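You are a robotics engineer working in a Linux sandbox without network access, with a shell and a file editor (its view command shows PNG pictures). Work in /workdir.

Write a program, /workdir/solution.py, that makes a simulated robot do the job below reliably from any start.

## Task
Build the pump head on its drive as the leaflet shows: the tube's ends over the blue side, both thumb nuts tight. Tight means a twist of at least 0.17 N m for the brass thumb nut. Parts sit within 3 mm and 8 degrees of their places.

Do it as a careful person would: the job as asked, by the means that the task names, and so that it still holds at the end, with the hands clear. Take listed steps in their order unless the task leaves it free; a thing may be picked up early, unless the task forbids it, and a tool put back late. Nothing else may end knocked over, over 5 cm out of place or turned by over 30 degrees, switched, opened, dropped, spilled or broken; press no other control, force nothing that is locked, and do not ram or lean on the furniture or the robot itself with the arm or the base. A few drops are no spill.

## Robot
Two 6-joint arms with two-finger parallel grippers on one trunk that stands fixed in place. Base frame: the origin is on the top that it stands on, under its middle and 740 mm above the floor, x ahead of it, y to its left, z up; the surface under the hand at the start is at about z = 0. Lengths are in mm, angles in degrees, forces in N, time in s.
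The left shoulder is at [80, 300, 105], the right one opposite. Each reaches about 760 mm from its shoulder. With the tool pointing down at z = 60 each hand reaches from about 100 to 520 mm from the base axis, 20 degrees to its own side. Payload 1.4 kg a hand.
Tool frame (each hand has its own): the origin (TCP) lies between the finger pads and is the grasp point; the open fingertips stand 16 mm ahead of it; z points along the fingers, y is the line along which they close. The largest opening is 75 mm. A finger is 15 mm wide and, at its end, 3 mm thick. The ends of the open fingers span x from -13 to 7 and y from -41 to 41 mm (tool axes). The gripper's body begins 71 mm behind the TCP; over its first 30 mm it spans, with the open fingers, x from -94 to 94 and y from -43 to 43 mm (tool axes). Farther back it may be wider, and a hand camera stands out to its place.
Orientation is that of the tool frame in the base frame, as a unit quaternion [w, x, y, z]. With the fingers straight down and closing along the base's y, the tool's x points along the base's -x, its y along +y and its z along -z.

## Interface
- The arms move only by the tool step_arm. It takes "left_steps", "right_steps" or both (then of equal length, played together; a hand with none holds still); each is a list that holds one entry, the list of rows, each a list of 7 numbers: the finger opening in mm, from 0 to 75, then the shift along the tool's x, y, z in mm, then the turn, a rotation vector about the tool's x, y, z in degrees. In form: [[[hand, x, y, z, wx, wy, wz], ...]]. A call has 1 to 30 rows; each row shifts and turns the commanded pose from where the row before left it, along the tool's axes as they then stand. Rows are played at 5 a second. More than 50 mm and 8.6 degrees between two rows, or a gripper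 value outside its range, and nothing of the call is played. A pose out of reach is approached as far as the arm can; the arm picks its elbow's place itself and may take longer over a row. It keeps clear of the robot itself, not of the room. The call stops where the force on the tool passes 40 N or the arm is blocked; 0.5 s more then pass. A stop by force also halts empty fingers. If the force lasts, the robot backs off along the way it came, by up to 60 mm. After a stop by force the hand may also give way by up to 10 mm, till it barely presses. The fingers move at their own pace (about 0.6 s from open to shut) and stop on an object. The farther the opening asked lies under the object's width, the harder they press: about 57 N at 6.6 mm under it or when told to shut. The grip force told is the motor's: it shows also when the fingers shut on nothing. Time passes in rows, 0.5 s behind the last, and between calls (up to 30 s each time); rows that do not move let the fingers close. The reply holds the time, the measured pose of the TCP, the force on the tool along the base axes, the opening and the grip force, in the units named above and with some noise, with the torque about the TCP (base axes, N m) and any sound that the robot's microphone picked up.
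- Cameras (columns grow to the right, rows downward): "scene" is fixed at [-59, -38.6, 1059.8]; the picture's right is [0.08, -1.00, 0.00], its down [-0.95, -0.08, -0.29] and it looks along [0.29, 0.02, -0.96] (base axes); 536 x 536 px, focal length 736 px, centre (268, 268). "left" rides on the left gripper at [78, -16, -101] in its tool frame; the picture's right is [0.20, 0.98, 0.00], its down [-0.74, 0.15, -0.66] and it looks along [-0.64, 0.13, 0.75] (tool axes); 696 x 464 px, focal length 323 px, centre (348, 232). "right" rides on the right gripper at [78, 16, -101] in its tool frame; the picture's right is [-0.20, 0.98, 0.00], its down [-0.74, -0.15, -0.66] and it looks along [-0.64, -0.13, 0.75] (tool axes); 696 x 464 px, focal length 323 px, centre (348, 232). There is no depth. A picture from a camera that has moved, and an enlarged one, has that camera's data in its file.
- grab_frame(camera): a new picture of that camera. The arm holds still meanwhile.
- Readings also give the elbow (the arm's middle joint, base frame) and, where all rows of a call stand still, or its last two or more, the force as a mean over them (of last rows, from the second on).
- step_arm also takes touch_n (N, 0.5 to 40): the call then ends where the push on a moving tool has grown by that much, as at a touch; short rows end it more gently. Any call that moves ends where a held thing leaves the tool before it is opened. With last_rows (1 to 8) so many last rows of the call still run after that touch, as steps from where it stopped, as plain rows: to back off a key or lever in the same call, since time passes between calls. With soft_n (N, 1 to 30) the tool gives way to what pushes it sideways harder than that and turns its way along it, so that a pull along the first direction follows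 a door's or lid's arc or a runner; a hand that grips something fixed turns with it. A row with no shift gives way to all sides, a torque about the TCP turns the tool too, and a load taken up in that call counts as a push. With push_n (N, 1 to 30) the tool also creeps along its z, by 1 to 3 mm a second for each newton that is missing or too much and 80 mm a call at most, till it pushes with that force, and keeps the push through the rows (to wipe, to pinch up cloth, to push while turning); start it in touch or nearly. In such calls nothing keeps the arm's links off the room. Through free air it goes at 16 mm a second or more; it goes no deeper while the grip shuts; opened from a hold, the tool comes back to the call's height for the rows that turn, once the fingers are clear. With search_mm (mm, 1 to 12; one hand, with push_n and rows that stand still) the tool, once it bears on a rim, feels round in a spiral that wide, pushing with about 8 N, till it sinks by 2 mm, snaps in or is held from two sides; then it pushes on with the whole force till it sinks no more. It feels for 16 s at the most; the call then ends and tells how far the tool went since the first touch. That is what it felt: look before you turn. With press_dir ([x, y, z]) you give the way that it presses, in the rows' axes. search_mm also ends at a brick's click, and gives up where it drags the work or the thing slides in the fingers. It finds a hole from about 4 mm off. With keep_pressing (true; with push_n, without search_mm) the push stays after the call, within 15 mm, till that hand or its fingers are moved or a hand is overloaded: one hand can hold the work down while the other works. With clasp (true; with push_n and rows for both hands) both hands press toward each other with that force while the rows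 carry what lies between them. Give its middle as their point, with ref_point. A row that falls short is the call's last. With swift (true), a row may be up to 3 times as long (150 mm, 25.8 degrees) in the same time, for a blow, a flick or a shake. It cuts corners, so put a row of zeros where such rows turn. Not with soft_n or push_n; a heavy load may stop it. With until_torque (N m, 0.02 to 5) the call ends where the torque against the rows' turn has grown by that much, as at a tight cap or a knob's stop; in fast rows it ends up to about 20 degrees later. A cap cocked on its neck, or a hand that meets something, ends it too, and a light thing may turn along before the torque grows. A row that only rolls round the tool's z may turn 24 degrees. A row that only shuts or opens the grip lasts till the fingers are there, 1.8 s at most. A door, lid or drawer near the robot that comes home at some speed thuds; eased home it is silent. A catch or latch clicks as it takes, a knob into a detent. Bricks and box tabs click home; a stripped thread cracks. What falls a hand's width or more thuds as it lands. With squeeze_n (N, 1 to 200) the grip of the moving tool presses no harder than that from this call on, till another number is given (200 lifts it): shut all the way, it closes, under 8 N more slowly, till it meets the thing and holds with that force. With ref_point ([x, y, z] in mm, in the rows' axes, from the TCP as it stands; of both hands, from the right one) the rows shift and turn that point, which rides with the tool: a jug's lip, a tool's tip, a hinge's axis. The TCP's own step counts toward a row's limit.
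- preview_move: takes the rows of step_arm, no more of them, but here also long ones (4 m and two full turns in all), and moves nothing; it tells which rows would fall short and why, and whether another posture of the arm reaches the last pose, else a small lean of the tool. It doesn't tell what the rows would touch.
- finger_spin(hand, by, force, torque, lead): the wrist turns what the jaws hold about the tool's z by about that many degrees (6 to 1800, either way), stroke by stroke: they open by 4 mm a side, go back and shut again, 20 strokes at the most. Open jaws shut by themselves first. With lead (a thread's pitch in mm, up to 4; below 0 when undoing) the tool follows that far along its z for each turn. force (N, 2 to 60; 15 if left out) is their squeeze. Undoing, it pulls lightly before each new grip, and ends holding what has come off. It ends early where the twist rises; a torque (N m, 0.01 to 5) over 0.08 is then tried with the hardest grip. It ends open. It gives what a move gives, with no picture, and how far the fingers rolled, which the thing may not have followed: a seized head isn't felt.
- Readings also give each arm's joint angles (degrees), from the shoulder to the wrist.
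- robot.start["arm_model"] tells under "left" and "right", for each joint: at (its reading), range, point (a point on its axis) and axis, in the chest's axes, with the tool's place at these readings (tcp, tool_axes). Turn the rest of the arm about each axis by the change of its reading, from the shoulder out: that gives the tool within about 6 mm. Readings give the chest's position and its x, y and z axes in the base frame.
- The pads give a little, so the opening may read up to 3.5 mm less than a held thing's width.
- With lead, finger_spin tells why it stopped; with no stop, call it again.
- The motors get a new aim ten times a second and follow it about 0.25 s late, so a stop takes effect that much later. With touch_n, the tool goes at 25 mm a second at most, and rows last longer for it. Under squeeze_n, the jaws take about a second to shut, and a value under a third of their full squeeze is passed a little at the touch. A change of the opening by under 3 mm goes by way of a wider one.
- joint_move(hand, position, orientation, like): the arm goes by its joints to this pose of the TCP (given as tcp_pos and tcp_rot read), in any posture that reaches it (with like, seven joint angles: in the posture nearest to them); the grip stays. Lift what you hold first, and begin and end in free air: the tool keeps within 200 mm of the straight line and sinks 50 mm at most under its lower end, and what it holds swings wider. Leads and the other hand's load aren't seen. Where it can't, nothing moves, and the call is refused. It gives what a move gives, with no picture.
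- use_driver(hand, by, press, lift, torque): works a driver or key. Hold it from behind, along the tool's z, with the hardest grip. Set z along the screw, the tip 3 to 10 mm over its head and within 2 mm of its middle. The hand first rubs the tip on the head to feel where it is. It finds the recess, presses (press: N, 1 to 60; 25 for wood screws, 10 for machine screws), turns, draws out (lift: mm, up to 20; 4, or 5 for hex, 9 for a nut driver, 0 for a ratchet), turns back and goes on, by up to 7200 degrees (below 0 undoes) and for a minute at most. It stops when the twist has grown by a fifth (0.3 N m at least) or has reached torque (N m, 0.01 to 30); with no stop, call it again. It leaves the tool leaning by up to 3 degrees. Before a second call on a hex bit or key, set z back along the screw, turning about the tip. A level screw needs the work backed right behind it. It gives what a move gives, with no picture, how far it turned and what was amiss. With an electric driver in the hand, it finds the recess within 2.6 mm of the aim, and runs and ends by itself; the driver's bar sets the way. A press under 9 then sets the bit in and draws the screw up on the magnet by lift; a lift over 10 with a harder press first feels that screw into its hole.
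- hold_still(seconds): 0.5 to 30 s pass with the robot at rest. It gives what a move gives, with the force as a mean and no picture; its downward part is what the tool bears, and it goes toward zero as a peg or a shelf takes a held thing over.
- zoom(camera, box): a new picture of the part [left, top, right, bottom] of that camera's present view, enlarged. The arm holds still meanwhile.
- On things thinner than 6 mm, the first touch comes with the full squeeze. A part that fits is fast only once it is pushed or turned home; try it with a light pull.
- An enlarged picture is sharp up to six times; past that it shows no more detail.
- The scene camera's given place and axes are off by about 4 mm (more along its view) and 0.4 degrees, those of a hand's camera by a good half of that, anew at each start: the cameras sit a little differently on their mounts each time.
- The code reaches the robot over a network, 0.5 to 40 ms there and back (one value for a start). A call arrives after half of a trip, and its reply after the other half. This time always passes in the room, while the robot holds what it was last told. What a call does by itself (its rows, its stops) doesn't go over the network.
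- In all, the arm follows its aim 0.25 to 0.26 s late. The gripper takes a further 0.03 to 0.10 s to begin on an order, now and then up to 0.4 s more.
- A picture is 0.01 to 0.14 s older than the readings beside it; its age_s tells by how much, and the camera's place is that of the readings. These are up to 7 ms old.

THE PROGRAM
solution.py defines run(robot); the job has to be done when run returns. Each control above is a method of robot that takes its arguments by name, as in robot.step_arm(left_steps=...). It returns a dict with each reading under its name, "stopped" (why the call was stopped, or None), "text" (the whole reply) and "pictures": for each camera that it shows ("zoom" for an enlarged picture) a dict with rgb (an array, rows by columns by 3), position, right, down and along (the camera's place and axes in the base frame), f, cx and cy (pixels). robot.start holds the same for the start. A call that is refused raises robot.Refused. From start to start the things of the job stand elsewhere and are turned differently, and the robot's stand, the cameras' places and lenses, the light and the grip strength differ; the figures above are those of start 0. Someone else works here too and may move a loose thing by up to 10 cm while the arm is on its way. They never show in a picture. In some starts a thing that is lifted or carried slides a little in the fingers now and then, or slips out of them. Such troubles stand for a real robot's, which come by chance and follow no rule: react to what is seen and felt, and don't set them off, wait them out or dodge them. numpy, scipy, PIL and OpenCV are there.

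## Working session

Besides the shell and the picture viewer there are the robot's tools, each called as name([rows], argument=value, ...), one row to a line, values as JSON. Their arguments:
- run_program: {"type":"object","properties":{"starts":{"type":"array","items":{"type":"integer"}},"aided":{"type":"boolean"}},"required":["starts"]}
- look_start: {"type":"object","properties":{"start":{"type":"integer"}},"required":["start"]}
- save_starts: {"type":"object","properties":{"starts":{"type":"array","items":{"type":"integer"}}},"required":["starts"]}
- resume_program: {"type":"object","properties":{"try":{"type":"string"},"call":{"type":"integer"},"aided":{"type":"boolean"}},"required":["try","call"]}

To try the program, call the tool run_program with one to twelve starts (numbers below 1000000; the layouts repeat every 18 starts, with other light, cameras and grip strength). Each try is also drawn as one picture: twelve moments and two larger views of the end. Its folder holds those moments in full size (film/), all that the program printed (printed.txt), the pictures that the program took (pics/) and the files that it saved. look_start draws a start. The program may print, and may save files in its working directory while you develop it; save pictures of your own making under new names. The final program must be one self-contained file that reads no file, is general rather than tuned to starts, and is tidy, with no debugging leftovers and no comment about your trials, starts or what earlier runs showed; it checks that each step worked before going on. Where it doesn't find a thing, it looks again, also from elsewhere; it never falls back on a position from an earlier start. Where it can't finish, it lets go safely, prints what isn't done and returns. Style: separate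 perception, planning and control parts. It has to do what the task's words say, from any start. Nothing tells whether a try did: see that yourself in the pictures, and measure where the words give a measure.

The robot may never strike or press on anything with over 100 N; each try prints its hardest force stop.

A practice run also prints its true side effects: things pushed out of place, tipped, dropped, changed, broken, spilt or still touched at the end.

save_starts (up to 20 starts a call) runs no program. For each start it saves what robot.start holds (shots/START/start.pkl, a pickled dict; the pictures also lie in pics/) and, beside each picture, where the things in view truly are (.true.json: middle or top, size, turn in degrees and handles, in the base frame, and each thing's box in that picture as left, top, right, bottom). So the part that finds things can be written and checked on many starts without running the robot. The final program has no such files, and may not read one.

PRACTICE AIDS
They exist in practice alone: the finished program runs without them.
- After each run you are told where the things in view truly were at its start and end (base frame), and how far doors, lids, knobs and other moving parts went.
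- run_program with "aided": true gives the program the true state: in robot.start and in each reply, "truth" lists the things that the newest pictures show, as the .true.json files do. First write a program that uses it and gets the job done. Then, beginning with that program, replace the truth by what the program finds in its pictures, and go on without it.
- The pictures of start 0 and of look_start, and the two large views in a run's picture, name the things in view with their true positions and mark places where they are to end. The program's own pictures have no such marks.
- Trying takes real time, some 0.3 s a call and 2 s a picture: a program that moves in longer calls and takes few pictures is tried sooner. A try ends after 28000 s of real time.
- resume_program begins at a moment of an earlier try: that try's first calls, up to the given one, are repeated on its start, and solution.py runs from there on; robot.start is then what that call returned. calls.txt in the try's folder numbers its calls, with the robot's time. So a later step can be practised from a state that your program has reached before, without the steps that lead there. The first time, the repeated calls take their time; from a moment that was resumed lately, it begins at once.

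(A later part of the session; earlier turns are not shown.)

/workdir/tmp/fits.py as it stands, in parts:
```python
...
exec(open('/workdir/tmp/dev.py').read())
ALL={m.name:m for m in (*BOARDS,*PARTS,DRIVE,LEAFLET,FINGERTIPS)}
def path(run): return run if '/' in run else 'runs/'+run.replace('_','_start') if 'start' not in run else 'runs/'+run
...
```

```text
truly, at the end (base frame, mm): spare pump drive middle [333.0, 182.0, 53.0], turned -123.0 degrees; pump rotor middle [333.0, 181.0, 74.0], turned 115.0 degrees; pump roller middle [334.0, 218.0, 66.0], turned -15.0 degrees; pump roller middle [154.0, 374.0, 8.0], turned -63.0 degrees; pump roller middle [335.0, 199.0, 74.0], turned 22.0 degrees; roller keeper disc middle [367.0, 369.0, 18.0], turned -110.0 degrees; tube track middle [285.0, -217.0, 17.0], turned -125.0 degrees; pump head cover middle [478.0, -130.0, 21.0], turned -14.0 degrees; brass thumb nut middle [444.0, 0.0, 14.0], turned 86.0 degrees; rotor parts board middle [335.0, 417.0, 8.0], turned -90.0 degrees; pump housing board middle [339.0, -66.0, 8.0], turned -104.0 degrees; white spill cloth middle [339.0, 658.0, 18.0], its own corners [[412.0, 677.0, 3.0], [294.0, 617.0, 3.0], [215.0, 723.0, 3.0], [455.0, 721.0, 3.0]], 45% lying open; pump leaflet middle [624.0, 166.0, 133.0], turned -92.0 degrees
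0 layout 7 step 1 nuts 2
37 SETBACK in pick the nut is not where it was
70 HOLDS nut [148.2 -41.4 19.5] y0.4 t0.7
74 DROPPED nut from [200.  17.  90.] [([442.0, 1.0, 14.0], 0), ([236.0, -78.0, 14.0], 180)]
93 SETBACK in pick the nut cannot be grasped as it lies
161 HOLDS nut [127.3 -64.4 18.8] y-104.4 t0.9
165 DROPPED nut from [157. -29.  94.] [([444.0, 0.0, 14.0], 0), ([156.0, -27.0, 8.0], 0)]
195 HOLDS nut [150.7 -26.5 17.6] y3.3 t1.0
248 DROPPED roller from [336. 215. 126.] [([334.0, 218.0, 66.0], 0), ([154.0, 374.0, 8.0], 0), ([174.0, 451.0, 8.0], 0)]
248 SETBACK in insert dev drop
295 STEP DONE rollers
301 cpu 119 sim 434.7

start 98: the program ran to its end; ended at 784 s after 493 calls; force stops 0; side effects: none; picture: runs/036_start98/film.png
truly, at the start (base frame, mm): spare pump drive middle [292.0, -133.0, 53.0], turned -172.0 degrees; pump rotor middle [191.0, 138.0, 19.0], turned 22.0 degrees; pump roller middle [117.0, 159.0, 8.0], turned 130.0 degrees; pump roller middle [433.0, 150.0, 8.0], turned 107.0 degrees; pump roller middle [321.0, -11.0, 8.0], turned -122.0 degrees; roller keeper disc middle [323.0, 121.0, 18.0], turned -114.0 degrees; tube track middle [181.0, -519.0, 17.0], turned 152.0 degrees; pump head cover middle [427.0, -354.0, 24.0], turned 23.0 degrees; brass thumb nut middle [380.0, -10.0, 8.0], turned -128.0 degrees; brass thumb nut middle [139.0, -232.0, 8.0], turned 151.0 degrees; yellow spill cloth middle [476.0, 384.0, 21.0], its own corners [[498.0, 419.0, 3.0], [463.0, 488.0, 14.0], [392.0, 354.0, 3.0], [527.0, 262.0, 3.0]], 36% lying open; pump housing board middle [299.0, -350.0, 8.0], turned -84.0 degrees; white spill cloth middle [289.0, 408.0, 18.0], its own corners [[362.0, 427.0, 3.0], [244.0, 367.0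, 3.0], [165.0, 473.0, 3.0], [405.0, 471.0, 3.0]], 45% lying open; rotor parts board middle [295.0, 171.0, 8.0], turned -94.0 degrees; pump leaflet middle [564.0, -59.0, 133.0], turned -88.0 degrees
truly, at the end (base frame, mm): spare pump drive middle [292.0, -133.0, 53.0], turned -172.0 degrees; pump rotor middle [292.0, -133.0, 74.0], turned 67.0 degrees; pump roller middle [275.0, -126.0, 74.0], turned -57.0 degrees; pump roller middle [294.0, -151.0, 74.0], turned 48.0 degrees; pump roller middle [302.0, -134.0, 75.0], turned -107.0 degrees; roller keeper disc middle [323.0, 121.0, 18.0], turned -114.0 degrees; tube track middle [181.0, -519.0, 17.0], turned 152.0 degrees; pump head cover middle [427.0, -354.0, 24.0], turned 23.0 degrees; brass thumb nut middle [380.0, -10.0, 8.0], turned -128.0 degrees; brass thumb nut middle [249.0, 60.0, 8.0], turned 56.0 degrees; white spill cloth middle [289.0, 408.0, 18.0], its own corners [[362.0, 427.0, 3.0], [244.0, 367.0, 3.0], [165.0, 473.0, 3.0], [405.0, 471.0, 3.0]], 45% lying open; pump housing board middle [299.0, -350.0, 8.0], turned -84.0 degrees; pump leaflet middle [564.0, -59.0, 133.0], turned -88.0 degrees; rotor parts board middle [295.0, 171.0, 8.0], turned -94.0 degrees; yellow spill cloth middle [476.0, 384.0, 21.0], its own corners [[498.0, 419.0, 3.0], [463.0, 488.0, 14.0], [392.0, 354.0, 3.0], [527.0, 262.0, 3.0]], 36% lying open
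0 layout 8 step 3 nuts 2
50 HOLDS nut [144.8 -227.9 29.8] y7.8 t1.5
54 DROPPED nut from [ 184. -208.  130.] [([380.0, -10.0, 8.0], 0), ([169.0, -214.0, 8.0], 180)]
73 SETBACK in pick the nut cannot be grasped as it lies
100 SETBACK in travel the left arm was stopped on its way: stopped in row 10 (left hand): the held thing left the tool; the commanded pose is now the measured one
142 SETBACK in pick the nut cannot be grasped as it lies
260 HOLDS nut [143.2 -68.3 25.3] y-137.3 t1.5
264 DROPPED nut from [162. -69.  90.] [([380.0, -10.0, 8.0], 0), ([249.0, 60.0, 8.0], 180)]
264 NUT TEST FAILED dev drop
400 DROPPED roller from [ 289. -120.  117.] [([275.0, -126.0, 74.0], 0), ([294.0, -151.0, 74.0], 0), ([302.0, -134.0, 75.0], 90)]
400 SETBACK in insert dev drop
424 SETBACK in see_loose the roller is not where it was
448 SETBACK in see_loose the roller is not where it was
463 SETBACK in see_loose the roller is not where it was
493 SETBACK in see_loose the roller is not where it was
493    ~^^^^^^^^^^
  File "solution.py", line 2242, in mount
    self.fetch(seat).insert(seat)
    ~~~~~~~~~~^^^^^^
  File "solution.py", line 2235, in fetch
    worker.pick(part, place)
    ~~~~~~~~~~~^^^^^^^^^^^^^
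  File "solution.py", line 2408, in g
    try: r=f(s,*a,**k)
           ~^^^^^^^^^^
  File "solution.py", line 1914, in pick
    self.see_loose(part)
    ~~~~~~~~~~~~~~^^^^^^
  File "solution.py", line 2408, in g
    try: r=f(s,*a,**k)
           ~^^^^^^^^^^
  File "solution.py", line 1848, in see_loose
    raise self.bench.lose(part)
<run_path>.Setback: the roller is not where it was

493 cpu 295 sim 781.8

start 99: the program ran to its end; ended at 500 s after 365 calls; force stops 0; side effects: none; picture: runs/036_start99/film.png
truly, at the start (base frame, mm): spare pump drive middle [231.0, -32.0, 53.0], turned 179.0 degrees; pump rotor middle [202.0, 285.0, 19.0], turned 94.0 degrees; pump roller middle [457.0, 63.0, 8.0], turned 101.0 degrees; pump roller middle [446.0, -61.0, 8.0], turned -110.0 degrees; pump roller middle [368.0, 32.0, 8.0], turned -135.0 degrees; roller keeper disc middle [346.0, 161.0, 18.0], turned -107.0 degrees; tube track middle [213.0, -467.0, 17.0], turned -45.0 degrees; pump head cover middle [442.0, -353.0, 23.0], turned 17.0 degrees; brass thumb nut middle [227.0, -144.0, 8.0], turned 141.0 degrees; brass thumb nut middle [362.0, -22.0, 8.0], turned 173.0 degrees; pump housing board middle [343.0, -293.0, 8.0], turned -87.0 degrees; rotor parts board middle [311.0, 207.0, 8.0], turned -87.0 degrees; white spill cloth middle [339.0, 458.0, 18.0], its own corners [[412.0, 477.0, 3.0], [294.0, 417.0, 3.0], [215.0, 523.0, 3.0], [455.0, 521.0, 3.0]], 45% lying open; yellow spill cloth middle [526.0, 434.0, 21.0], its own corners [[548.0, 469.0, 3.0], [513.0, 538.0, 14.0], [442.0, 404.0, 3.0], [577.0, 312.0, 3.0]], 36% lying open; pump leaflet middle [615.0, -21.0, 133.0], turned -87.0 degrees
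truly, at the end (base frame, mm): spare pump drive middle [231.0, -32.0, 53.0], turned 179.0 degrees; pump rotor middle [231.0, -32.0, 74.0], turned 61.0 degrees; pump roller middle [231.0, -50.0, 74.0], turned 95.0 degrees; pump roller middle [246.0, -23.0, 74.0], turned -7.0 degrees; pump roller middle [215.0, -24.0, 74.0], turned -154.0 degrees; roller keeper disc middle [230.0, -31.0, 86.0], turned -179.0 degrees; tube track middle [213.0, -467.0, 17.0], turned -45.0 degrees; pump head cover middle [442.0, -353.0, 23.0], turned 17.0 degrees; brass thumb nut middle [376.0, -101.0, 8.0], turned 66.0 degrees; brass thumb nut middle [362.0, -22.0, 8.0], turned 173.0 degrees; pump housing board middle [343.0, -293.0, 8.0], turned -87.0 degrees; rotor parts board middle [311.0, 207.0, 8.0], turned -87.0 degrees; white spill cloth middle [339.0, 458.0, 18.0], its own corners [[412.0, 477.0, 3.0], [294.0, 417.0, 3.0], [215.0, 523.0, 3.0], [455.0, 521.0, 3.0]], 45% lying open; yellow spill cloth middle [526.0, 434.0, 21.0], its own corners [[548.0, 469.0, 3.0], [513.0, 538.0, 14.0], [442.0, 404.0, 3.0], [577.0, 312.0, 3.0]], 36% lying open
0 layout 9 step 4 nuts 1
37 HOLDS nut [227.9 -133.3 28.4] y-1.1 t1.2
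41 DROPPED nut from [ 251. -113.   94.] [([316.0, -114.0, 8.0], 180), ([362.0, -22.0, 8.0], 0)]
64 SETBACK in pick the nut cannot be grasped as it lies
87 SETBACK in pick the nut looks different from each side
116 SETBACK in travel the right arm was stopped on its way: stopped in row 9 (right hand): the held thing left the tool; the commanded pose is now the measured one
139 SETBACK in pick the nut cannot be grasped as it lies
139 NUT TEST FAILED the nut cannot be grasped as it lies
311 DROPPED disc from [210. -12. 126.] [([190.0, 5.0, 62.0], 0)]
311 SETBACK in insert dev drop
359 STEP DONE disc
365 cpu 136 sim 499.5

start 100: the program ran to its end; ended at 710 s after 536 calls; force stops 0; side effects: pump track is still touched; picture: runs/036_start100/film.png
truly, at the start (base frame, mm): spare pump drive middle [439.0, 74.0, 53.0], turned -91.0 degrees; pump rotor middle [325.0, 339.0, 27.0], turned -143.0 degrees; pump roller middle [262.0, 98.0, 8.0], turned -161.0 degrees; pump roller middle [73.0, 85.0, 8.0], turned -42.0 degrees; pump roller middle [362.0, -69.0, 8.0], turned -8.0 degrees; roller keeper disc middle [352.0, 226.0, 18.0], turned -109.0 degrees; tube track middle [120.0, -87.0, 17.0], turned 83.0 degrees; pump head cover middle [190.0, -395.0, 12.0], turned 178.0 degrees; brass thumb nut middle [308.0, -141.0, 14.0], turned 167.0 degrees; brass thumb nut middle [233.0, 2.0, 8.0], turned 0.0 degrees; rotor parts board middle [319.0, 273.0, 8.0], turned -89.0 degrees; pump housing board middle [335.0, -233.0, 8.0], turned -90.0 degrees; white spill cloth middle [339.0, 508.0, 18.0], its own corners [[412.0, 527.0, 3.0], [294.0, 467.0, 3.0], [215.0, 573.0, 3.0], [455.0, 571.0, 3.0]], 45% lying open; yellow spill cloth middle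 [526.0, 484.0, 21.0], its own corners [[548.0, 519.0, 3.0], [513.0, 588.0, 14.0], [442.0, 454.0, 3.0], [577.0, 362.0, 3.0]], 36% lying open; pump leaflet middle [622.0, 26.0, 133.0], turned -91.0 degrees
truly, at the end (base frame, mm): spare pump drive middle [439.0, 74.0, 53.0], turned -91.0 degrees; pump rotor middle [439.0, 74.0, 74.0], turned 148.0 degrees; pump roller middle [431.0, 90.0, 74.0], turned -48.0 degrees; pump roller middle [430.0, 59.0, 74.0], turned 163.0 degrees; pump roller middle [458.0, 74.0, 74.0], turned 39.0 degrees; roller keeper disc middle [420.0, 73.0, 140.0], turned -89.0 degrees; tube track middle [429.0, 72.0, 143.0], turned -91.0 degrees; brass thumb nut middle [309.0, -143.0, 14.0], turned 166.0 degrees; brass thumb nut middle [121.0, 49.0, 8.0], turned 142.0 degrees; pump leaflet middle [622.0, 26.0, 133.0], turned -91.0 degrees; rotor parts board middle [319.0, 273.0, 8.0], turned -89.0 degrees; pump housing board middle [335.0, -233.0, 8.0], turned -90.0 degrees; yellow spill cloth middle [526.0, 484.0, 21.0], its own corners [[548.0, 519.0, 3.0], [513.0, 588.0, 14.0], [442.0, 454.0, 3.0], [577.0, 362.0, 3.0]], 36% lying open; white spill cloth middle [339.0, 508.0, 18.0], its own corners [[412.0, 527.0, 3.0], [294.0, 467.0, 3.0], [215.0, 573.0, 3.0], [455.0, 571.0, 3.0]], 45% lying open
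0 layout 10 step 5 nuts 1
44 HOLDS nut [239.7 -8.0 17.8] y2.1 t1.6
48 DROPPED nut from [259.  -4. 103.] [([308.0, -141.0, 14.0], 0), ([265.0, -103.0, 8.0], 180)]
84 SETBACK in pick the nut cannot be grasped as it lies
111 SETBACK in travel the left arm was stopped on its way: stopped in row 8 (left hand): the held thing left the tool; the commanded pose is now the measured one
166 HOLDS nut [206.9 -2.5 24.0] y-165.1 t0.8
418 DROPPED track from [442.  88. 131.] [([451.0, 74.0, 87.0], 14)]
418 SETBACK in insert dev drop
442 SETBACK in see_held the track is not in the hand as it should be
472 SETBACK in see_drive the drive is not where it was
505 SETBACK in see_drive the drive is not where it was
536 SETBACK in see_drive the drive is not where it was
536 ", line 1796, in see_drive
    return self.see_drive(45 if reach < 35 else 110)
           ~~~~~~~~~~~~~~^^^^^^^^^^^^^^^^^^^^^^^^^^^
  File "solution.py", line 2408, in g
    try: r=f(s,*a,**k)
           ~^^^^^^^^^^
  File "solution.py", line 1796, in see_drive
    return self.see_drive(45 if reach < 35 else 110)
           ~~~~~~~~~~~~~~^^^^^^^^^^^^^^^^^^^^^^^^^^^
  File "solution.py", line 2408, in g
    try: r=f(s,*a,**k)
           ~^^^^^^^^^^
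  File "solution.py", line 1795, in see_drive
    raise Setback("the drive is not where it was")
<run_path>.Setback: the drive is not where it was

536 cpu 170 sim 702.7

start 101: the program ran to its end; ended at 951 s after 651 calls; force stops 0; side effects: pump keeper is still touched; picture: runs/036_start101/film.png
truly, at the start (base frame, mm): spare pump drive middle [217.0, -3.0, 53.0], turned 174.0 degrees; pump rotor middle [414.0, 304.0, 20.0], turned -95.0 degrees; pump roller middle [457.0, 73.0, 8.0], turned -7.0 degrees; pump roller middle [353.0, 66.0, 8.0], turned -173.0 degrees; pump roller middle [282.0, 278.0, 14.0], turned 69.0 degrees; roller keeper disc middle [380.0, 157.0, 18.0], turned -116.0 degrees; tube track middle [258.0, -199.0, 21.0], turned -45.0 degrees; pump head cover middle [208.0, -413.0, 17.0], turned 147.0 degrees; brass thumb nut middle [429.0, -117.0, 8.0], turned 72.0 degrees; brass thumb nut middle [335.0, -397.0, 14.0], turned -11.0 degrees; pump housing board middle [332.0, -302.0, 8.0], turned -87.0 degrees; rotor parts board middle [353.0, 208.0, 8.0], turned -96.0 degrees; white spill cloth middle [339.0, 458.0, 18.0], its own corners [[412.0, 477.0, 3.0], [294.0, 417.0, 3.0], [215.0, 523.0, 3.0], [455.0, 521.0, 3.0]], 45% lying open; yellow spill cloth middle [526.0, 434.0, 21.0], its own corners [[548.0, 469.0, 3.0], [513.0, 538.0, 14.0], [442.0, 404.0, 3.0], [577.0, 312.0, 3.0]], 36% lying open; pump leaflet middle [619.0, -15.0, 133.0], turned -92.0 degrees
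truly, at the end (base frame, mm): spare pump drive middle [217.0, -3.0, 53.0], turned 174.0 degrees; pump rotor middle [217.0, -4.0, 74.0], turned 174.0 degrees; pump roller middle [215.0, -22.0, 74.0], turned 56.0 degrees; pump roller middle [202.0, 7.0, 74.0], turned 63.0 degrees; roller keeper disc middle [216.0, -4.0, 97.0], turned -66.0 degrees; tube track middle [258.0, -199.0, 21.0], turned -45.0 degrees; pump head cover middle [208.0, -413.0, 17.0], turned 147.0 degrees; brass thumb nut middle [429.0, -117.0, 8.0], turned 72.0 degrees; brass thumb nut middle [306.0, -370.0, 19.0], turned 31.0 degrees; pump housing board middle [332.0, -302.0, 8.0], turned -87.0 degrees; rotor parts board middle [352.0, 208.0, 8.0], turned -95.0 degrees; pump leaflet middle [619.0, -15.0, 133.0], turned -92.0 degrees
0 layout 11 step 6 nuts 1
63 HOLDS nut [334.0 -400.7 27.4] y9.0 t2.2
67 DROPPED nut from [ 326. -376.   98.] [([429.0, -117.0, 8.0], 0), ([306.0, -370.0, 19.0], 90)]
144 SETBACK in pick the fingers do not get down beside the nut
167 SETBACK in settle the left arm has met something
195 SETBACK in settle the left arm has met something
224 SETBACK in see_held the nut is not in the hand as it should be
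224 NUT TEST FAILED the nut is not in the hand as it should be
277 SETBACK in settle the right arm has met something
294 SETBACK in pick the roller is not where it was
319 SETBACK in see_held the roller is not in the hand as it should be
438 SETBACK in pick the roller is not where it was
523 SETBACK in plan no roller can be found
564 SETBACK in pick the roller is not where it was
651 ch
    stopped = self.play(self.rows_through([self.aim, before], 15.0, 5.0) + [before, (before + aim) / 2, aim, aim])
  File "solution.py", line 2433, in _playing
    q=s.joints;r=_play(s,rows,*a,**k)
                 ~~~~~^^^^^^^^^^^^^^^
  File "solution.py", line 1535, in play
    if self.read(self.robot.step_arm(**{self.hand + "_steps": [steps]}, **options)):
                 ~~~~~~~~~~~~~~~~~~~^^^^^^^^^^^^^^^^^^^^^^^^^^^^^^^^^^^^^^^^^^^^^^
  File "solution.py", line 2349, in f
    if SIM[0]>CAP[0]: raise TimeoutError('cap')
                      ^^^^^^^^^^^^^^^^^^^^^^^^^
TimeoutError: cap

651 cpu 350 sim 951.3
```

```bash
cd /workdir
awk '$1>=105 && $1<=192' runs/036_start91/trace.txt | grep -v "choose\|refine" | cut -c1-200 | head -70
```

```text
 105   134s DROPPED nut from [ 191. -122.  112.] [([202.0, -106.0, 8.0], 0), ([219.0, -436.0, 8.0], 0)]
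 105   134s  recover ()
 105   134s   l get_clear ()
 107   136s   r get_clear ()
 109   138s  locate_drive ()
 109   138s    withdraw ()
 110   140s     r travel -> q [ -8. -28. 101.  81.  90.   0.] at [ 246. -323.  234.]
 111   140s     examine drive s0.94 v1.0 [270.8 -30.8 6.6] y-77.4 t0.5
 111   140s  plan (seat[-54.   0.  97.])
 111   140s    search ((nut) 8)
 121   140s       examine nut s0.94 v0.8 [233.0 -437.6 0.6] y6.2 t1.2
 121   140s       examine nut s0.57 v0.7 [228.4 -428.7 10.3] y-58.5 t88.8
 121   140s       examine nut s0.91 v1.0 [214.2 -104.9 -0.3] y3.2 t1.6
 121   140s     scan from [-136.  403.  896.] cpu 1 ((nut[214.2 -104.9 -0.3] y3.2 t1.6) ())
 121   140s    search_drive (nut)
 125   140s  plan -> (left nut[214.2 -104.9 -0.3] y3.2 t1.6 spot[65.0 -90.0 0.0] y0.0 t0.0) cpu 92
 125   140s l meet_drive ()
 126   166s   l travel -> q [58. 20. 66. 85. 90. -0.] at [246.   8. 190.]
 127   166s     match fingertips s0.90 v1.0 pic127 moved [-0.1  0.   0.   0.1 -0.  -0. ]
 128   166s     hunt drive s0.88 v0.9 pic128 moved [-21.6 -10.1  -6.3  -4.    3.8   1.2]
 128   166s   l see_drive -> bias [ 1.66 -1.52  0.71 -4.11  2.58 -0.1  -1.4   1.25 -2.69]
 129   166s   l see_drive -> bias [ 1.74 -1.8   1.09 -4.43  2.71 -0.07 -1.62  1.56 -3.12]
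 129   166s l pick (nut[214.2 -104.9 -0.3] y3.2 t1.6 spot[65.0 -90.0 0.0] y0.0 t0.0)
 130   170s   l travel -> q [ 73.  36.  55.  84.  89. -52.] at [213. -99. 144.]
 131   170s     hunt nut s0.89 v0.7 pic131 moved [-3.3  1.5 -4.4 -0.7  2.5 -9.5]
 132   170s     match housing board s0.93 v0.9 pic131 moved [ 1.6  2.1  0.5 -0.1 -0.4  0.1]
 132   170s     match roller s0.89 v1.0 pic131 moved [ 0.4 -0.5  1.1 -0.2 -0.1 -3. ]
 132   170s   l see_loose -> nut[211.3 -100.8 -0.3] y3.6 t0.5
 133   175s   l slide -> miss [ 3.54  0.04 33.75] F [-1.4, -0.2, 12.2] T [-0.2, -0.15, 0.05]
 134   177s   l settle -> miss [ 3.64  0.36 37.54] rot [-2.43 -3.15  0.43]
 136   178s   SETBACK in settle the left arm has met something
 136   178s  recover ()
 136   178s   l get_clear ()
 138   180s   r get_clear ()
 140   182s  locate_drive ()
 140   182s    withdraw ()
 141   188s     l travel -> q [ -8. -28.  99.  83.  91.  -0.] at [246. 333. 241.]
 142   188s     examine drive s0.95 v1.0 [270.7 -30.8 6.6] y-77.4 t0.5
 142   188s  plan (seat[-54.   0.  97.])
 146   188s  plan -> (left nut[212.1 -99.3 -0.9] y3.3 t0.7 spot[80.0 -90.0 0.0] y0.0 t0.0) cpu 118
 146   188s l meet_drive ()
 147   213s   l travel -> q [58. 19. 66. 84. 90. -0.] at [246.   8. 189.]
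 148   213s     match fingertips s0.91 v1.0 pic148 moved [-0.1  0.   0.   0.1 -0.  -0. ]
 149   213s     hunt drive s0.88 v0.9 pic149 moved [-21.6  -9.7  -6.5  -4.    3.8   1.3]
 149   213s   l see_drive -> bias [ 1.68 -1.52  0.71 -4.07  2.53 -0.21 -1.36  1.23 -2.65]
 150   213s   l see_drive -> bias [ 1.75 -1.77  1.05 -4.37  2.62 -0.17 -1.56  1.52 -3.04]
 150   213s l pick (nut[212.1 -99.3 -0.9] y3.3 t0.7 spot[80.0 -90.0 0.0] y0.0 t0.0)
 151   218s   l travel -> q [ 73.  30.  63.  85.  88. -91.] at [214. -94. 144.]
 152   218s     hunt nut s0.93 v0.4 pic152 moved [ -2.7  -2.6  -5.7  -0.8   0.  -10. ]
 153   218s     match housing board s0.98 v0.4 pic152 moved [-0.2  0.7 -0.4 -0.1  0.1 -0.4]
 153   218s     match roller s0.88 v1.0 pic152 moved [ 1.5  0.4 -0.5  0.  -0.2 -3. ]
 153   218s   l see_loose -> nut[212.7 -100.6 -0.9] y3.5 t1.1
 154   223s   l slide -> miss [ 1.22  0.36 33.32] F [-1.9, 2.0, 10.0] T [-0.11, -0.09, -0.05]
 155   225s   l settle -> miss [ 0.8   0.26 36.64] rot [-2.07 -3.24 -0.16]
 157   226s   SETBACK in settle the left arm has met something
 157   226s  recover ()
 157   226s   l get_clear ()
 159   228s   r get_clear ()
 161   230s  locate_drive ()
 161   230s    withdraw ()
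 162   236s     l travel -> q [ -9. -28.  99.  82.  90.  -1.] at [245. 334. 239.]
 163   236s     examine drive s0.95 v1.0 [270.7 -30.8 6.6] y-77.4 t0.5
 163   236s  plan (seat[-54.   0.  97.])
 167   236s  plan -> (left nut[212.1 -100.5 -1.8] y4.1 t1.5 spot[65.0 -90.0 0.0] y0.0 t0.0) cpu 144
 167   236s l meet_drive ()
 168   262s   l travel -> q [57. 19. 67. 84. 90. -0.] at [246.  11. 187.]
 169   262s     match fingertips s0.88 v1.0 pic169 moved [-0.1  0.   0.   0.1 -0.  -0. ]
 170   262s     hunt drive s0.88 v0.9 pic170 moved [-21.1 -10.1  -6.4  -4.    3.8   1.2]
 170   262s   l see_drive -> bias [ 1.64 -1.54  0.73 -4.08  2.57 -0.16 -1.36  1.21 -2.62]
 171   262s   l see_drive -> bias [ 1.72 -1.82  1.1  -4.41  2.68 -0.12 -1.59  1.52 -3.05]
```

```bash
cd /workdir; cat tmp/sim_a.txt | grep -c " ok "; grep FAILED tmp/sim_a.txt | cut -c1-420; awk '$1>=118 && $1<=320' runs/036_start101/trace.txt | grep -B6 SETBACK | grep -v "choose" | cut -c1-200 | head -70
```

```text
39
130 FAILED 701s cpu 222 Not done: nuts and all after it, because the nut is not where it was. SLIP nut [298.  67. 109.] tilt 90 drive gap 9; ! the nut is not where it was @pick x7 [hand-mast pick/lift 2] [hand-nut enter 3] [nut-nut enter 5] [hand-nut twist 5] [nut-nut twist 5] [hand-nut tighten/twist 5] [nut-nut tighten/twist 5]
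 140   222s     refine nut s0.55 v1.0 pic140 moved [ 2.8  0.3  0.1  0.5 -5.  -0.3]
 140   222s     refine nut s0.47 v1.0 pic140 moved [ 1.5  0.1 -0.   0.  -5.   0.2]
 140   222s     hunt nut s0.61 v0.9 pic140 moved [10.7 -0.7  0.6  0.6 -4.9 -4.6]
 141   224s   l settle -> miss [-0.15  0.13  0.34] rot [ 0.23 -0.13 -0.13]
 142   225s   l slide -> miss [ 0.56 -0.38  6.34] F [0.9, -0.8, 6.1] T [-0.42, -0.16, 0.0]
 144   228s   l lower -> 5.7
 144   228s   SETBACK in pick the fingers do not get down beside the nut
--
 165   273s     refine nut faces s0.00 v0.0 pic165 moved [ 0. -0.  0.  0.  0.  0.]
 165   273s     refine nut faces s0.00 v0.0 pic165 moved [-0. -0.  0.  0.  0.  0.]
 165   273s     match rotor board s0.66 v0.2 pic164 moved [-3.8  8.5 -0.3  0.1  0.5 -1.2]
 165   273s   l see_loose -> nut[177.4 61.7 51.0] y-88.2 t70.5
 166   276s   l slide -> miss [26.66 -4.62 17.4 ] F [8.1, 0.6, 7.8] T [-0.31, 0.47, 0.23]
 167   278s   SETBACK in settle the left arm has met something
--
 189   318s   l slide -> miss [ 0.06  0.89 -0.41] F [-0.4, 3.0, 0.3] T [-0.07, 0.01, -0.01]
 190   319s   l settle -> miss [ 2.18 -3.6   8.79] rot [-1.12 -0.82 -0.04]
 191   319s     refine nut s0.85 v0.1 pic191 moved [-0.   0.  -1.  -0.4 -0.4 -0. ]
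 191   319s     refine nut s0.85 v0.1 pic191 moved [ 0.  -0.1 -1.  -0.4 -0.3  0. ]
 191   319s     refine nut s0.85 v0.1 pic191 moved [ 0.  -0.1 -1.1 -0.4 -0.2  0. ]
 191   319s     refine nut s0.85 v0.1 pic191 moved [ 0.  -0.1 -1.  -0.5 -0.2  0. ]
 195   325s   SETBACK in settle the left arm has met something
--
 216   362s     refine nut s0.42 v0.4 pic216 moved [ 0.1  0.  -0.2  0.   0.4  0. ]
 216   362s     hunt nut s0.60 v0.5 pic216 moved [-2.6 -2.4 -0.4  0.5 -4.   5.1]
 219   368s   l settle -> miss [ 0.49 -0.1  -1.72] rot [0.39 0.1  0.13]
 220   369s   l slide -> miss [0.31 0.16 2.24] F [-0.1, 0.3, 3.4] T [-0.03, -0.05, 0.03]
 221   371s   l lower -> 2.0
 223   375s   l slide -> miss [ -0.93   0.49 -10.56] F [-0.4, 1.4, -0.5] T [-0.07, 0.0, -0.01]
 224   375s   SETBACK in see_held the nut is not in the hand as it should be
--
 270   433s     r see_loose -> roller[316.4 12.4 0.3] y0.4 t18.1
 271   438s     r slide -> miss [ 2.6   2.34 -4.15] F [1.2, 1.9, -0.4] T [0.02, -0.02, -0.02]
 272   439s     r settle -> miss [1.68 0.31 0.49] rot [-0.14 -0.71  0.15]
 273   439s       refine roller s0.21 v1.0 pic273 moved [ 0.5  1.6 -1.7  5.6 -4.8 -0. ]
 273   439s       hunt roller s0.78 v1.0 pic273 moved [ -0.9   2.3   1.6  -3.  -14.5   0. ]
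 277   446s     SETBACK in settle the right arm has met something
--
 291   467s     r see_loose -> roller[320.1 14.0 1.9] y0.3 t1.2
 292   470s     r slide -> miss [-0.31  0.09  5.75] F [0.7, 0.2, 1.3] T [-0.01, 0.05, 0.04]
 293   471s     r settle -> miss [-1.84 -1.1  -0.44] rot [ 0.03  0.15 -0.14]
 294   471s       refine roller s0.41 v0.9 pic294 moved [-0.4  1.2 -0.4 -0.1  0.5  0. ]
 294   471s       hunt roller s0.37 v0.9 pic294 moved [ 0.6  0.8 -1.9 -0.2  0.7  0. ]
 294   471s     SETBACK in pick the roller is not where it was
--
 319   506s       refine roller s0.44 v0.6 pic319 moved [ 2.5  0.  -1.5 -0.  -0.2  0. ]
 319   506s       refine roller s0.44 v0.6 pic319 moved [ 1.3  0.  -0.7 -0.  -0.2 -0. ]
 319   506s       refine roller s0.44 v0.6 pic319 moved [ 0.2  0.   0.1 -0.  -0.3  0. ]
 319   506s       refine roller s0.44 v0.6 pic319 moved [-1.   0.   0.9 -0.  -0.3  0. ]
 319   506s       refine roller s0.44 v0.6 pic319 moved [-2.2  0.   1.6 -0.  -0.3 -0. ]
 319   506s       refine roller s0.45 v0.6 pic319 moved [-3.3 -0.   2.4  0.  -0.4 -0. ]
 319   506s     SETBACK in see_held the roller is not in the hand as it should be
```

```bash
cd /workdir; cat src/g_space.py | sed -n 1,125p; python3 tmp/fits.py 036_start91:131,152 036_start101:140,164,165,273; ls runs/036_start91/film | head -20
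```

```text
# ---------------------------------------------------------------- planning: free space and paths

MAST = Solid([cylinder(52, 0, 40), cylinder(46, 40, 95),
              np.vstack([around(24, 80), around(30, 650, (-170, 0))])])
MAST_ROD = ((0, 0, 80), (-170, 0, 650), 28)
ARM_BASES = Solid([piece for y in (-300, 300)
                   for piece in (cylinder(50, 0, 165, (65, y)), block((25, 95), (y - 100, y + 100), (0, 20)))])

# The robot keeps its hands off itself by rough shapes: balls (x, y, z, radius) in tool axes, and round-ended rods.
HAND_BALLS = [(x, side * y, z, radius) for side in (1, -1)
              for x, y, z, radius in ((-1, 36, -1, 18), (-2, 52, -61, 22), (-35, 27, -66, 47), (-77, 44, -74, 32))]
BODY_RODS = [((0, 0, 0), (0, 0, 26), 50), ((9, 0, 80), (-267, 0, 650), 18),
             ((60, 231, 46), (60, 369, 46), 38), ((60, -231, 46), (60, -369, 46), 38)]


def rod_gaps(points, start, end, radius):
    along, out = np.subtract(end, start), points - start
    share = np.clip((out * along).sum(-1, keepdims=True) / (along * along).sum(-1, keepdims=True), 0, 1)
    return np.linalg.norm(out - share * along, axis=-1) - radius


def body_gap(kinematics, joints):
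    """How far the hand is from where the robot would hold it back, and the forearm from the mast, for a stack of postures."""
    tool, points, _ = kinematics.chain(joints, NO_BIAS)
    balls = np.array(HAND_BALLS + [(83, -19 * kinematics.side, -121, 24)])
    centres = balls[:, :3] @ tool[..., :3, :3].swapaxes(-1, -2) + tool[..., None, :3, 3]
    rods = BODY_RODS + [(points[..., 1:2, :], points[..., 2:3, :], 40)]
    gaps = [(rod_gaps(centres, *rod) - balls[:, 3]).min(-1) for rod in rods]
    forearm = np.linspace(points[..., 2, :], points[..., 3, :], 6, axis=-2)
    return np.nan_to_num(np.min(gaps + [rod_gaps(forearm, *MAST_ROD).min(-1) - 50], 0), nan=-90.0)


@functools.lru_cache(maxsize=None)
def hand_cloud(opening, side):
    """Points on the hand in tool axes, closer together toward the fingertips."""
    fingers = [finger_pieces(s, opening) for s in (1, -1)]
    return np.vstack([Solid([f[0] for f in fingers]).cloud(4.0), Solid([f[1] for f in fingers]).cloud(8.0),
                      Solid(hand_solid(opening).pieces[2:4] + hand_solid(opening).pieces[6:]
                            + [block((66, 94), (-16 * side - 14, -16 * side + 14), (-118, -86))]).cloud(16.0)])


def arm_solid(kinematics, joints):
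    tool, points, _ = kinematics.chain(joints)
    around_joint = block((-45, 45), (-45, 45), (-45, 45))
    links = [np.vstack([a + around_joint, b + around_joint]) for a, b in zip(points[1:4], points[2:5])]
    return Solid(links + [apply(tool, block((-98, 94), (-64, 64), (-170, -50))), apply(tool, block((-52, 7), (-58, 58), (-50, 16)))])


@functools.lru_cache(maxsize=None)
def fence(low, high):
    """Walls that keep the hands between two values of y."""
    return Solid([block((-600, 1200), ys, (0, 900)) for ys in ((low - 500, low), (high, high + 500))])


def eased(kinematics, tool, margin=3.0, radius=0.0, pivot=(0, 0, 16)):
    """A tool pose leaned out or in just enough to come within reach, and raised by what a load of that radius dips."""
    pivot = apply(tool, pivot)
    axis = np.cross(unit([*(pivot[:2] - kinematics.base), 0]), UP)
    for lean in sorted(range(69, -30, -1), key=abs):
        leaned = shifted(turned(tool, axis * lean, pivot), UP * radius * math.sin(math.radians(abs(lean))))
        if kinematics.margin(kinematics.inverse(leaned)) >= margin:
            return leaned
    return tool


class Space:
    """What one arm must keep clear of: the table, the robot, and the solids given with their poses."""

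    def __init__(self, kinematics, obstacles):
        self.kinematics = kinematics
        self.obstacles = [(solid, inv(frame)) for solid, frame in obstacles] + [(MAST, np.eye(4)), (ARM_BASES, np.eye(4))]

    def wrist_cloud(self, frames):
        """The wrist motor, which stands out from the hand in the plane of the arm."""
        wrist = frames[:, :3, :3] @ self.kinematics.wrist + frames[:, :3, 3]
        across = unit(np.cross(UP, wrist - [*self.kinematics.base, 0]))
        out = unit(np.cross(frames[:, :3, 2], across))
        axes = np.stack([out, across, np.cross(out, across)], 1)
        return wrist[:, None] + block((30, 65, 100), (-32, 0, 32), (-32, 32)) @ axes

    def points(self, frames, opening, load=None):
        frames = np.reshape(frames, (-1, 4, 4))
        cloud = hand_cloud(round(opening), self.kinematics.side)
        cloud = cloud if load is None else np.vstack([cloud, load])
        points = cloud @ frames[:, :3, :3].transpose(0, 2, 1) + frames[:, None, :3, 3]
        return np.concatenate([points, self.wrist_cloud(frames)], 1)

    def clearance(self, frames, opening, load=None):
        """For each tool pose, the least distance of the hand (and the load's points) from anything."""
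        points = self.points(frames, opening, load)
        gaps = [solid.distance(apply(back, points)).min(-1) for solid, back in self.obstacles]
        return np.min(gaps + [points[..., 2].min(1)], 0)

    def crowding(self, frame, opening, rise, floor):
        """A cost for coming down onto a tool pose, which grows with everything that the hand passes closely."""
        points = self.points([shifted(frame, UP * z) for z in (0, rise / 2, rise)], opening).reshape(-1, 3)
        gaps = np.concatenate([solid.gaps(apply(back, points), 14.0) for solid, back in self.obstacles]
                              + [[min(points[:, 2].min() - floor, 14.0)]])
        return ((14 - gaps) ** 3 / 1000).sum() + 10 * np.maximum(0.5 - gaps, 0).max()

    def hidden(self, points, eye):
        """The share of the points that the obstacles hide from the eye."""
        return screened(points, eye, [(solid, inv(back), -1.0) for solid, back in self.obstacles]).mean()

    def room(self, points, reach):
        """How far each point is from the nearest obstacle."""
        return np.min([solid.distance(apply(back, points), reach) for solid, back in self.obstacles], 0)

    def tightness(self, stops, opening, load, wanted=25.0):
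        """The share by which a way along postures lacks the room wanted; less is wanted near ends that are tight."""
        path = self.joined(stops)
        frames = self.kinematics.forward(path)
        gaps = np.minimum(self.clearance(frames, opening, load), body_gap(self.kinematics, path) + 15)
        run = np.concatenate([[0], np.cumsum(np.linalg.norm(np.diff(frames[:, :3, 3], axis=0), axis=1))])
        needed = np.minimum(wanted, np.minimum(gaps[0] + 0.3 * run, gaps[-1] + 0.3 * (run[-1] - run)) - 3)
        return ((needed - gaps) / (np.maximum(needed, 0) + 10)).max()

    def route(self, start, goal, opening, load=None):
        """A way between two postures as (tightness, stops): straight, over cruising postures, or else bent by trial."""
        def cruise(joints, lift):
            return np.array([joints[0], lift, 82 - lift * 0.75, 80, 90, joints[5]])

        def raised(joints, by):
00_0s.png
01_68s.png
02_107s.png
03_145s.png
04_188s.png
05_230s.png
06_295s.png
07_414s.png
08_511s.png
09_517s.png
10_605s.png
11_686s.pngTraceback (most recent call last):
  File "/workdir/tmp/fits.py", line 43, in <module>
    v.frame=e['cam'];im=draw(v,[(model_of(e),e['frame'],scr(e))],1,im)
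                                 ~~~~~~~~^^^
  File "/workdir/tmp/fits.py", line 17, in model_of
    def model_of(e): return DRIVE_WITH_TRACK if e.get('track') else ALL[e['model']]
                                                                    ~~~^^^^^^^^^^^^
KeyError: 'nut faces'
```

View /workdir/tmp/a.png

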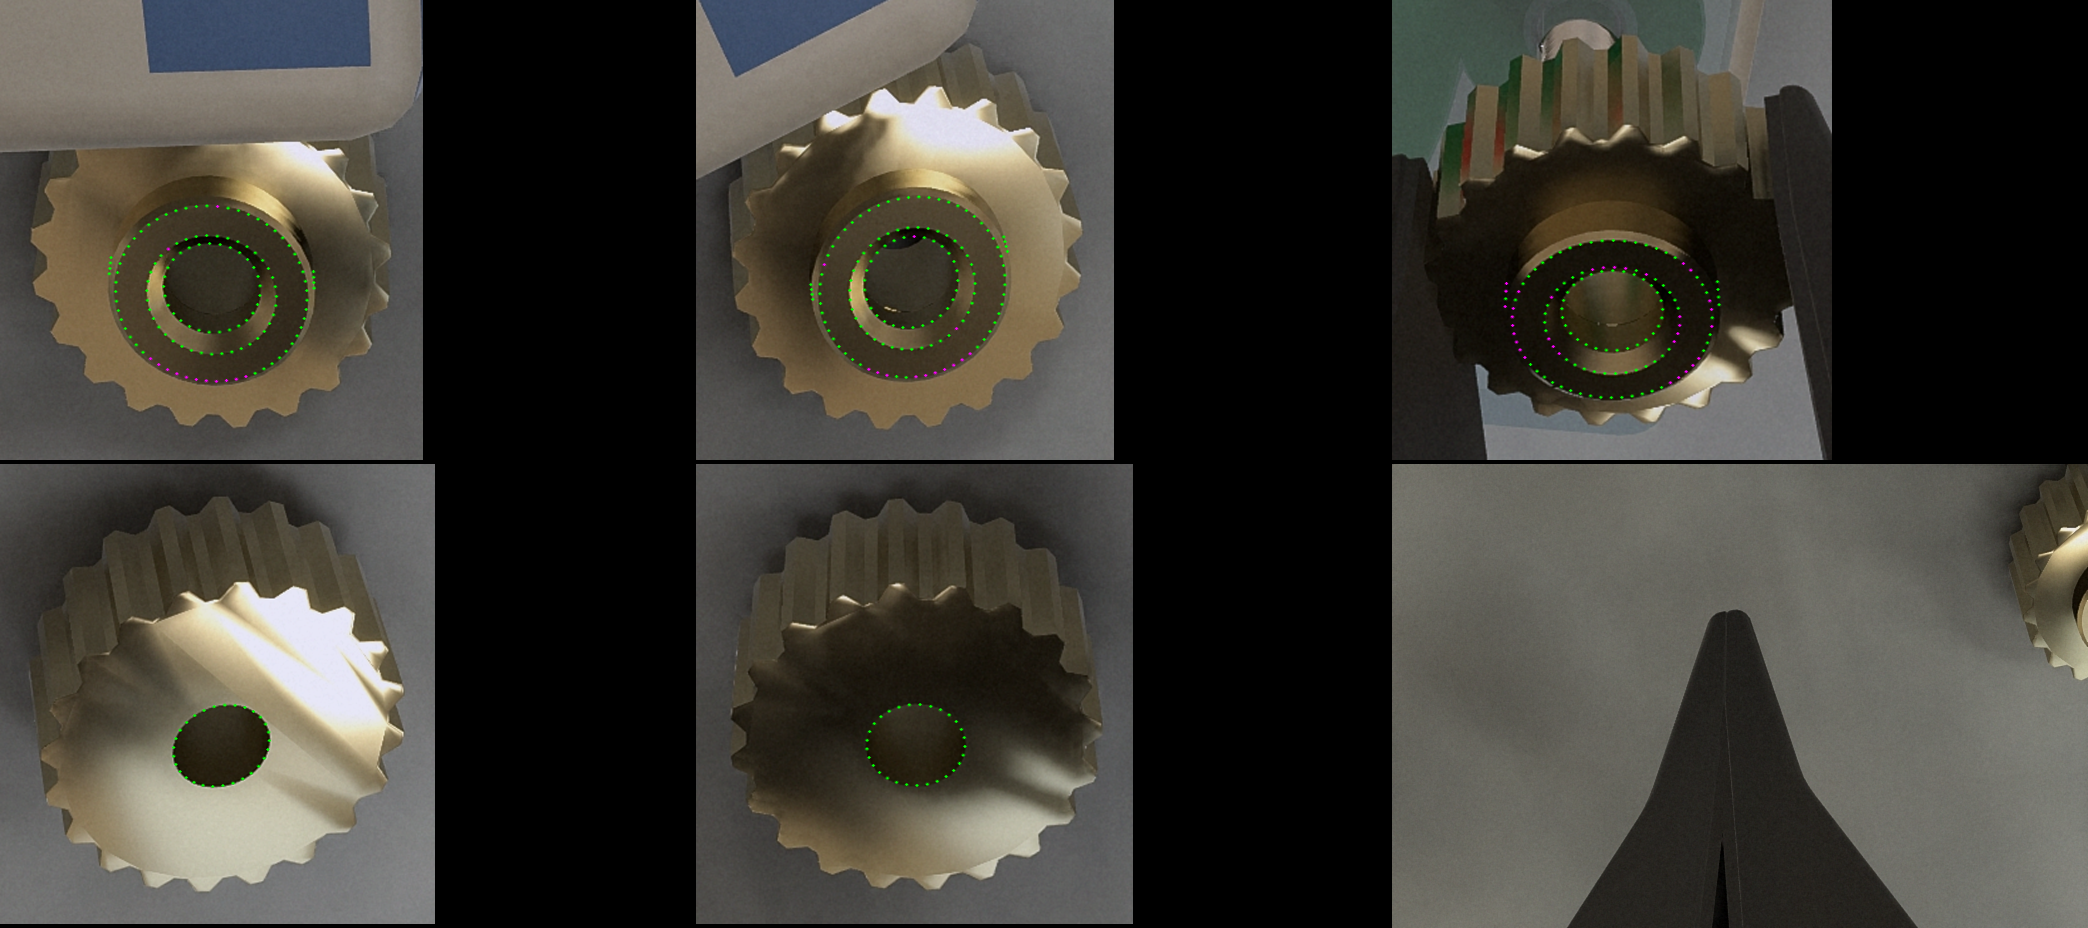

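```bash
cd /workdir; sed -i 's/LEAFLET,FINGERTIPS)}/LEAFLET,FINGERTIPS,NUT_FACES)}/' tmp/fits.py; python3 tmp/fits.py 036_start91:131,152 036_start101:140,164,165,273 0.75; sed -n 125,160p src/g_space.py; sed -n 1,60p tmp/dev.py
```

```text
        def raised(joints, by):
            return joints + [0, -by * 0.3, -by * 0.7, by * 0.4, 0, 0]

        def rated(between):
            stops = [start, *np.clip(np.reshape(between, (-1, 6)), *(self.kinematics.limits + [3, -3]).T), goal]
            return self.tightness(stops, opening, load), stops

        options = [[]] + [[raised(start, by), raised(goal, by)] for by in (10, 20)]
        for lift in (0, -25):
            a, b = cruise(start, lift), cruise(goal, lift)
            options += [[a], [b], [a, b], [raised(start, 12), a, b, raised(goal, 12)]]
        ways, dice = [], np.random.default_rng(0)
        for between in options:
            ways.append(rated(between))
            if ways[-1][0] <= 0:
                return ways[-1]
        best = min(ways, key=first)
        for count in range(240):
            if best[0] < 0.1 + count / 800:
                break
            between = best[1][1:-1] if count % 2 else []
            if not len(between):
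                shares = np.sort(dice.choice([0, 0.3, 0.7, 1], (2, 6)), 0)
                between = [raised(start + (goal - start) * share, dice.uniform(0, 20)) for share in shares]
            best = min(best, rated(between + dice.normal(size=np.shape(between)) * dice.uniform(0, 10)), key=first)
        return best

    @staticmethod
    def joined(stops, step=3.0):
        legs = [np.linspace(a, b, int(np.abs(b - a).max() / step) + 2)[1:] for a, b in zip(stops, stops[1:])]
        return np.vstack([stops[0], *legs])
import glob,json,time,sys
for f in sorted(glob.glob('/workdir/src/*.py')): exec(compile(open(f).read(),f,'exec'))
exec(open('/workdir/exp/common.py').read())
from PIL import Image
def load(path):
    p={k:np.array(v) if isinstance(v,list) else v for k,v in json.load(open(path+'.json')).items()}
    p['rgb']=np.array(Image.open(path+'.png').convert('RGB'));return p
def draw(view,items,k=1.0,im=None):
    if im is None: im=cv2.resize(np.clip(view.rgb,0,255).astype(np.uint8),None,fx=k,fy=k,interpolation=cv2.INTER_CUBIC)
    for model,frame,*scr in items:
        s=Samples(view,model,frame,scr[0] if scr else ())
        if not len(s.points): continue
        off,clear=find_edges(view,s,3.0)
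        nz=max(0.12*view.scale(frame[:3,3]),0.8)*1.5
        for p,o,c in zip(s.pixels,off,clear):
            col=(0,255,0) if c>0.5 and abs(o)<nz else (255,0,255)
            cv2.circle(im,(int((p[0]*k-.5)*16),int((p[1]*k-.5)*16)),14,col,-1,cv2.LINE_AA,4)
    return im
def sheet(ims,cols,path,size=None):
    h=max(i.shape[0] for i in ims);w=max(i.shape[1] for i in ims)
    o=np.zeros((h*((len(ims)+cols-1)//cols),w*cols,3),np.uint8)
    for n,i in enumerate(ims): o[n//cols*h:n//cols*h+i.shape[0],n%cols*w:n%cols*w+i.shape[1]]=i
    if size: o=cv2.resize(o,None,fx=size,fy=size,interpolation=cv2.INTER_AREA)
    Image.fromarray(o).save(path)
def desc(T): return f"{np.round(T[:3,3],2)} yaw {yaw_of(T):.1f} tilt {tilt_of(T):.2f}"
```

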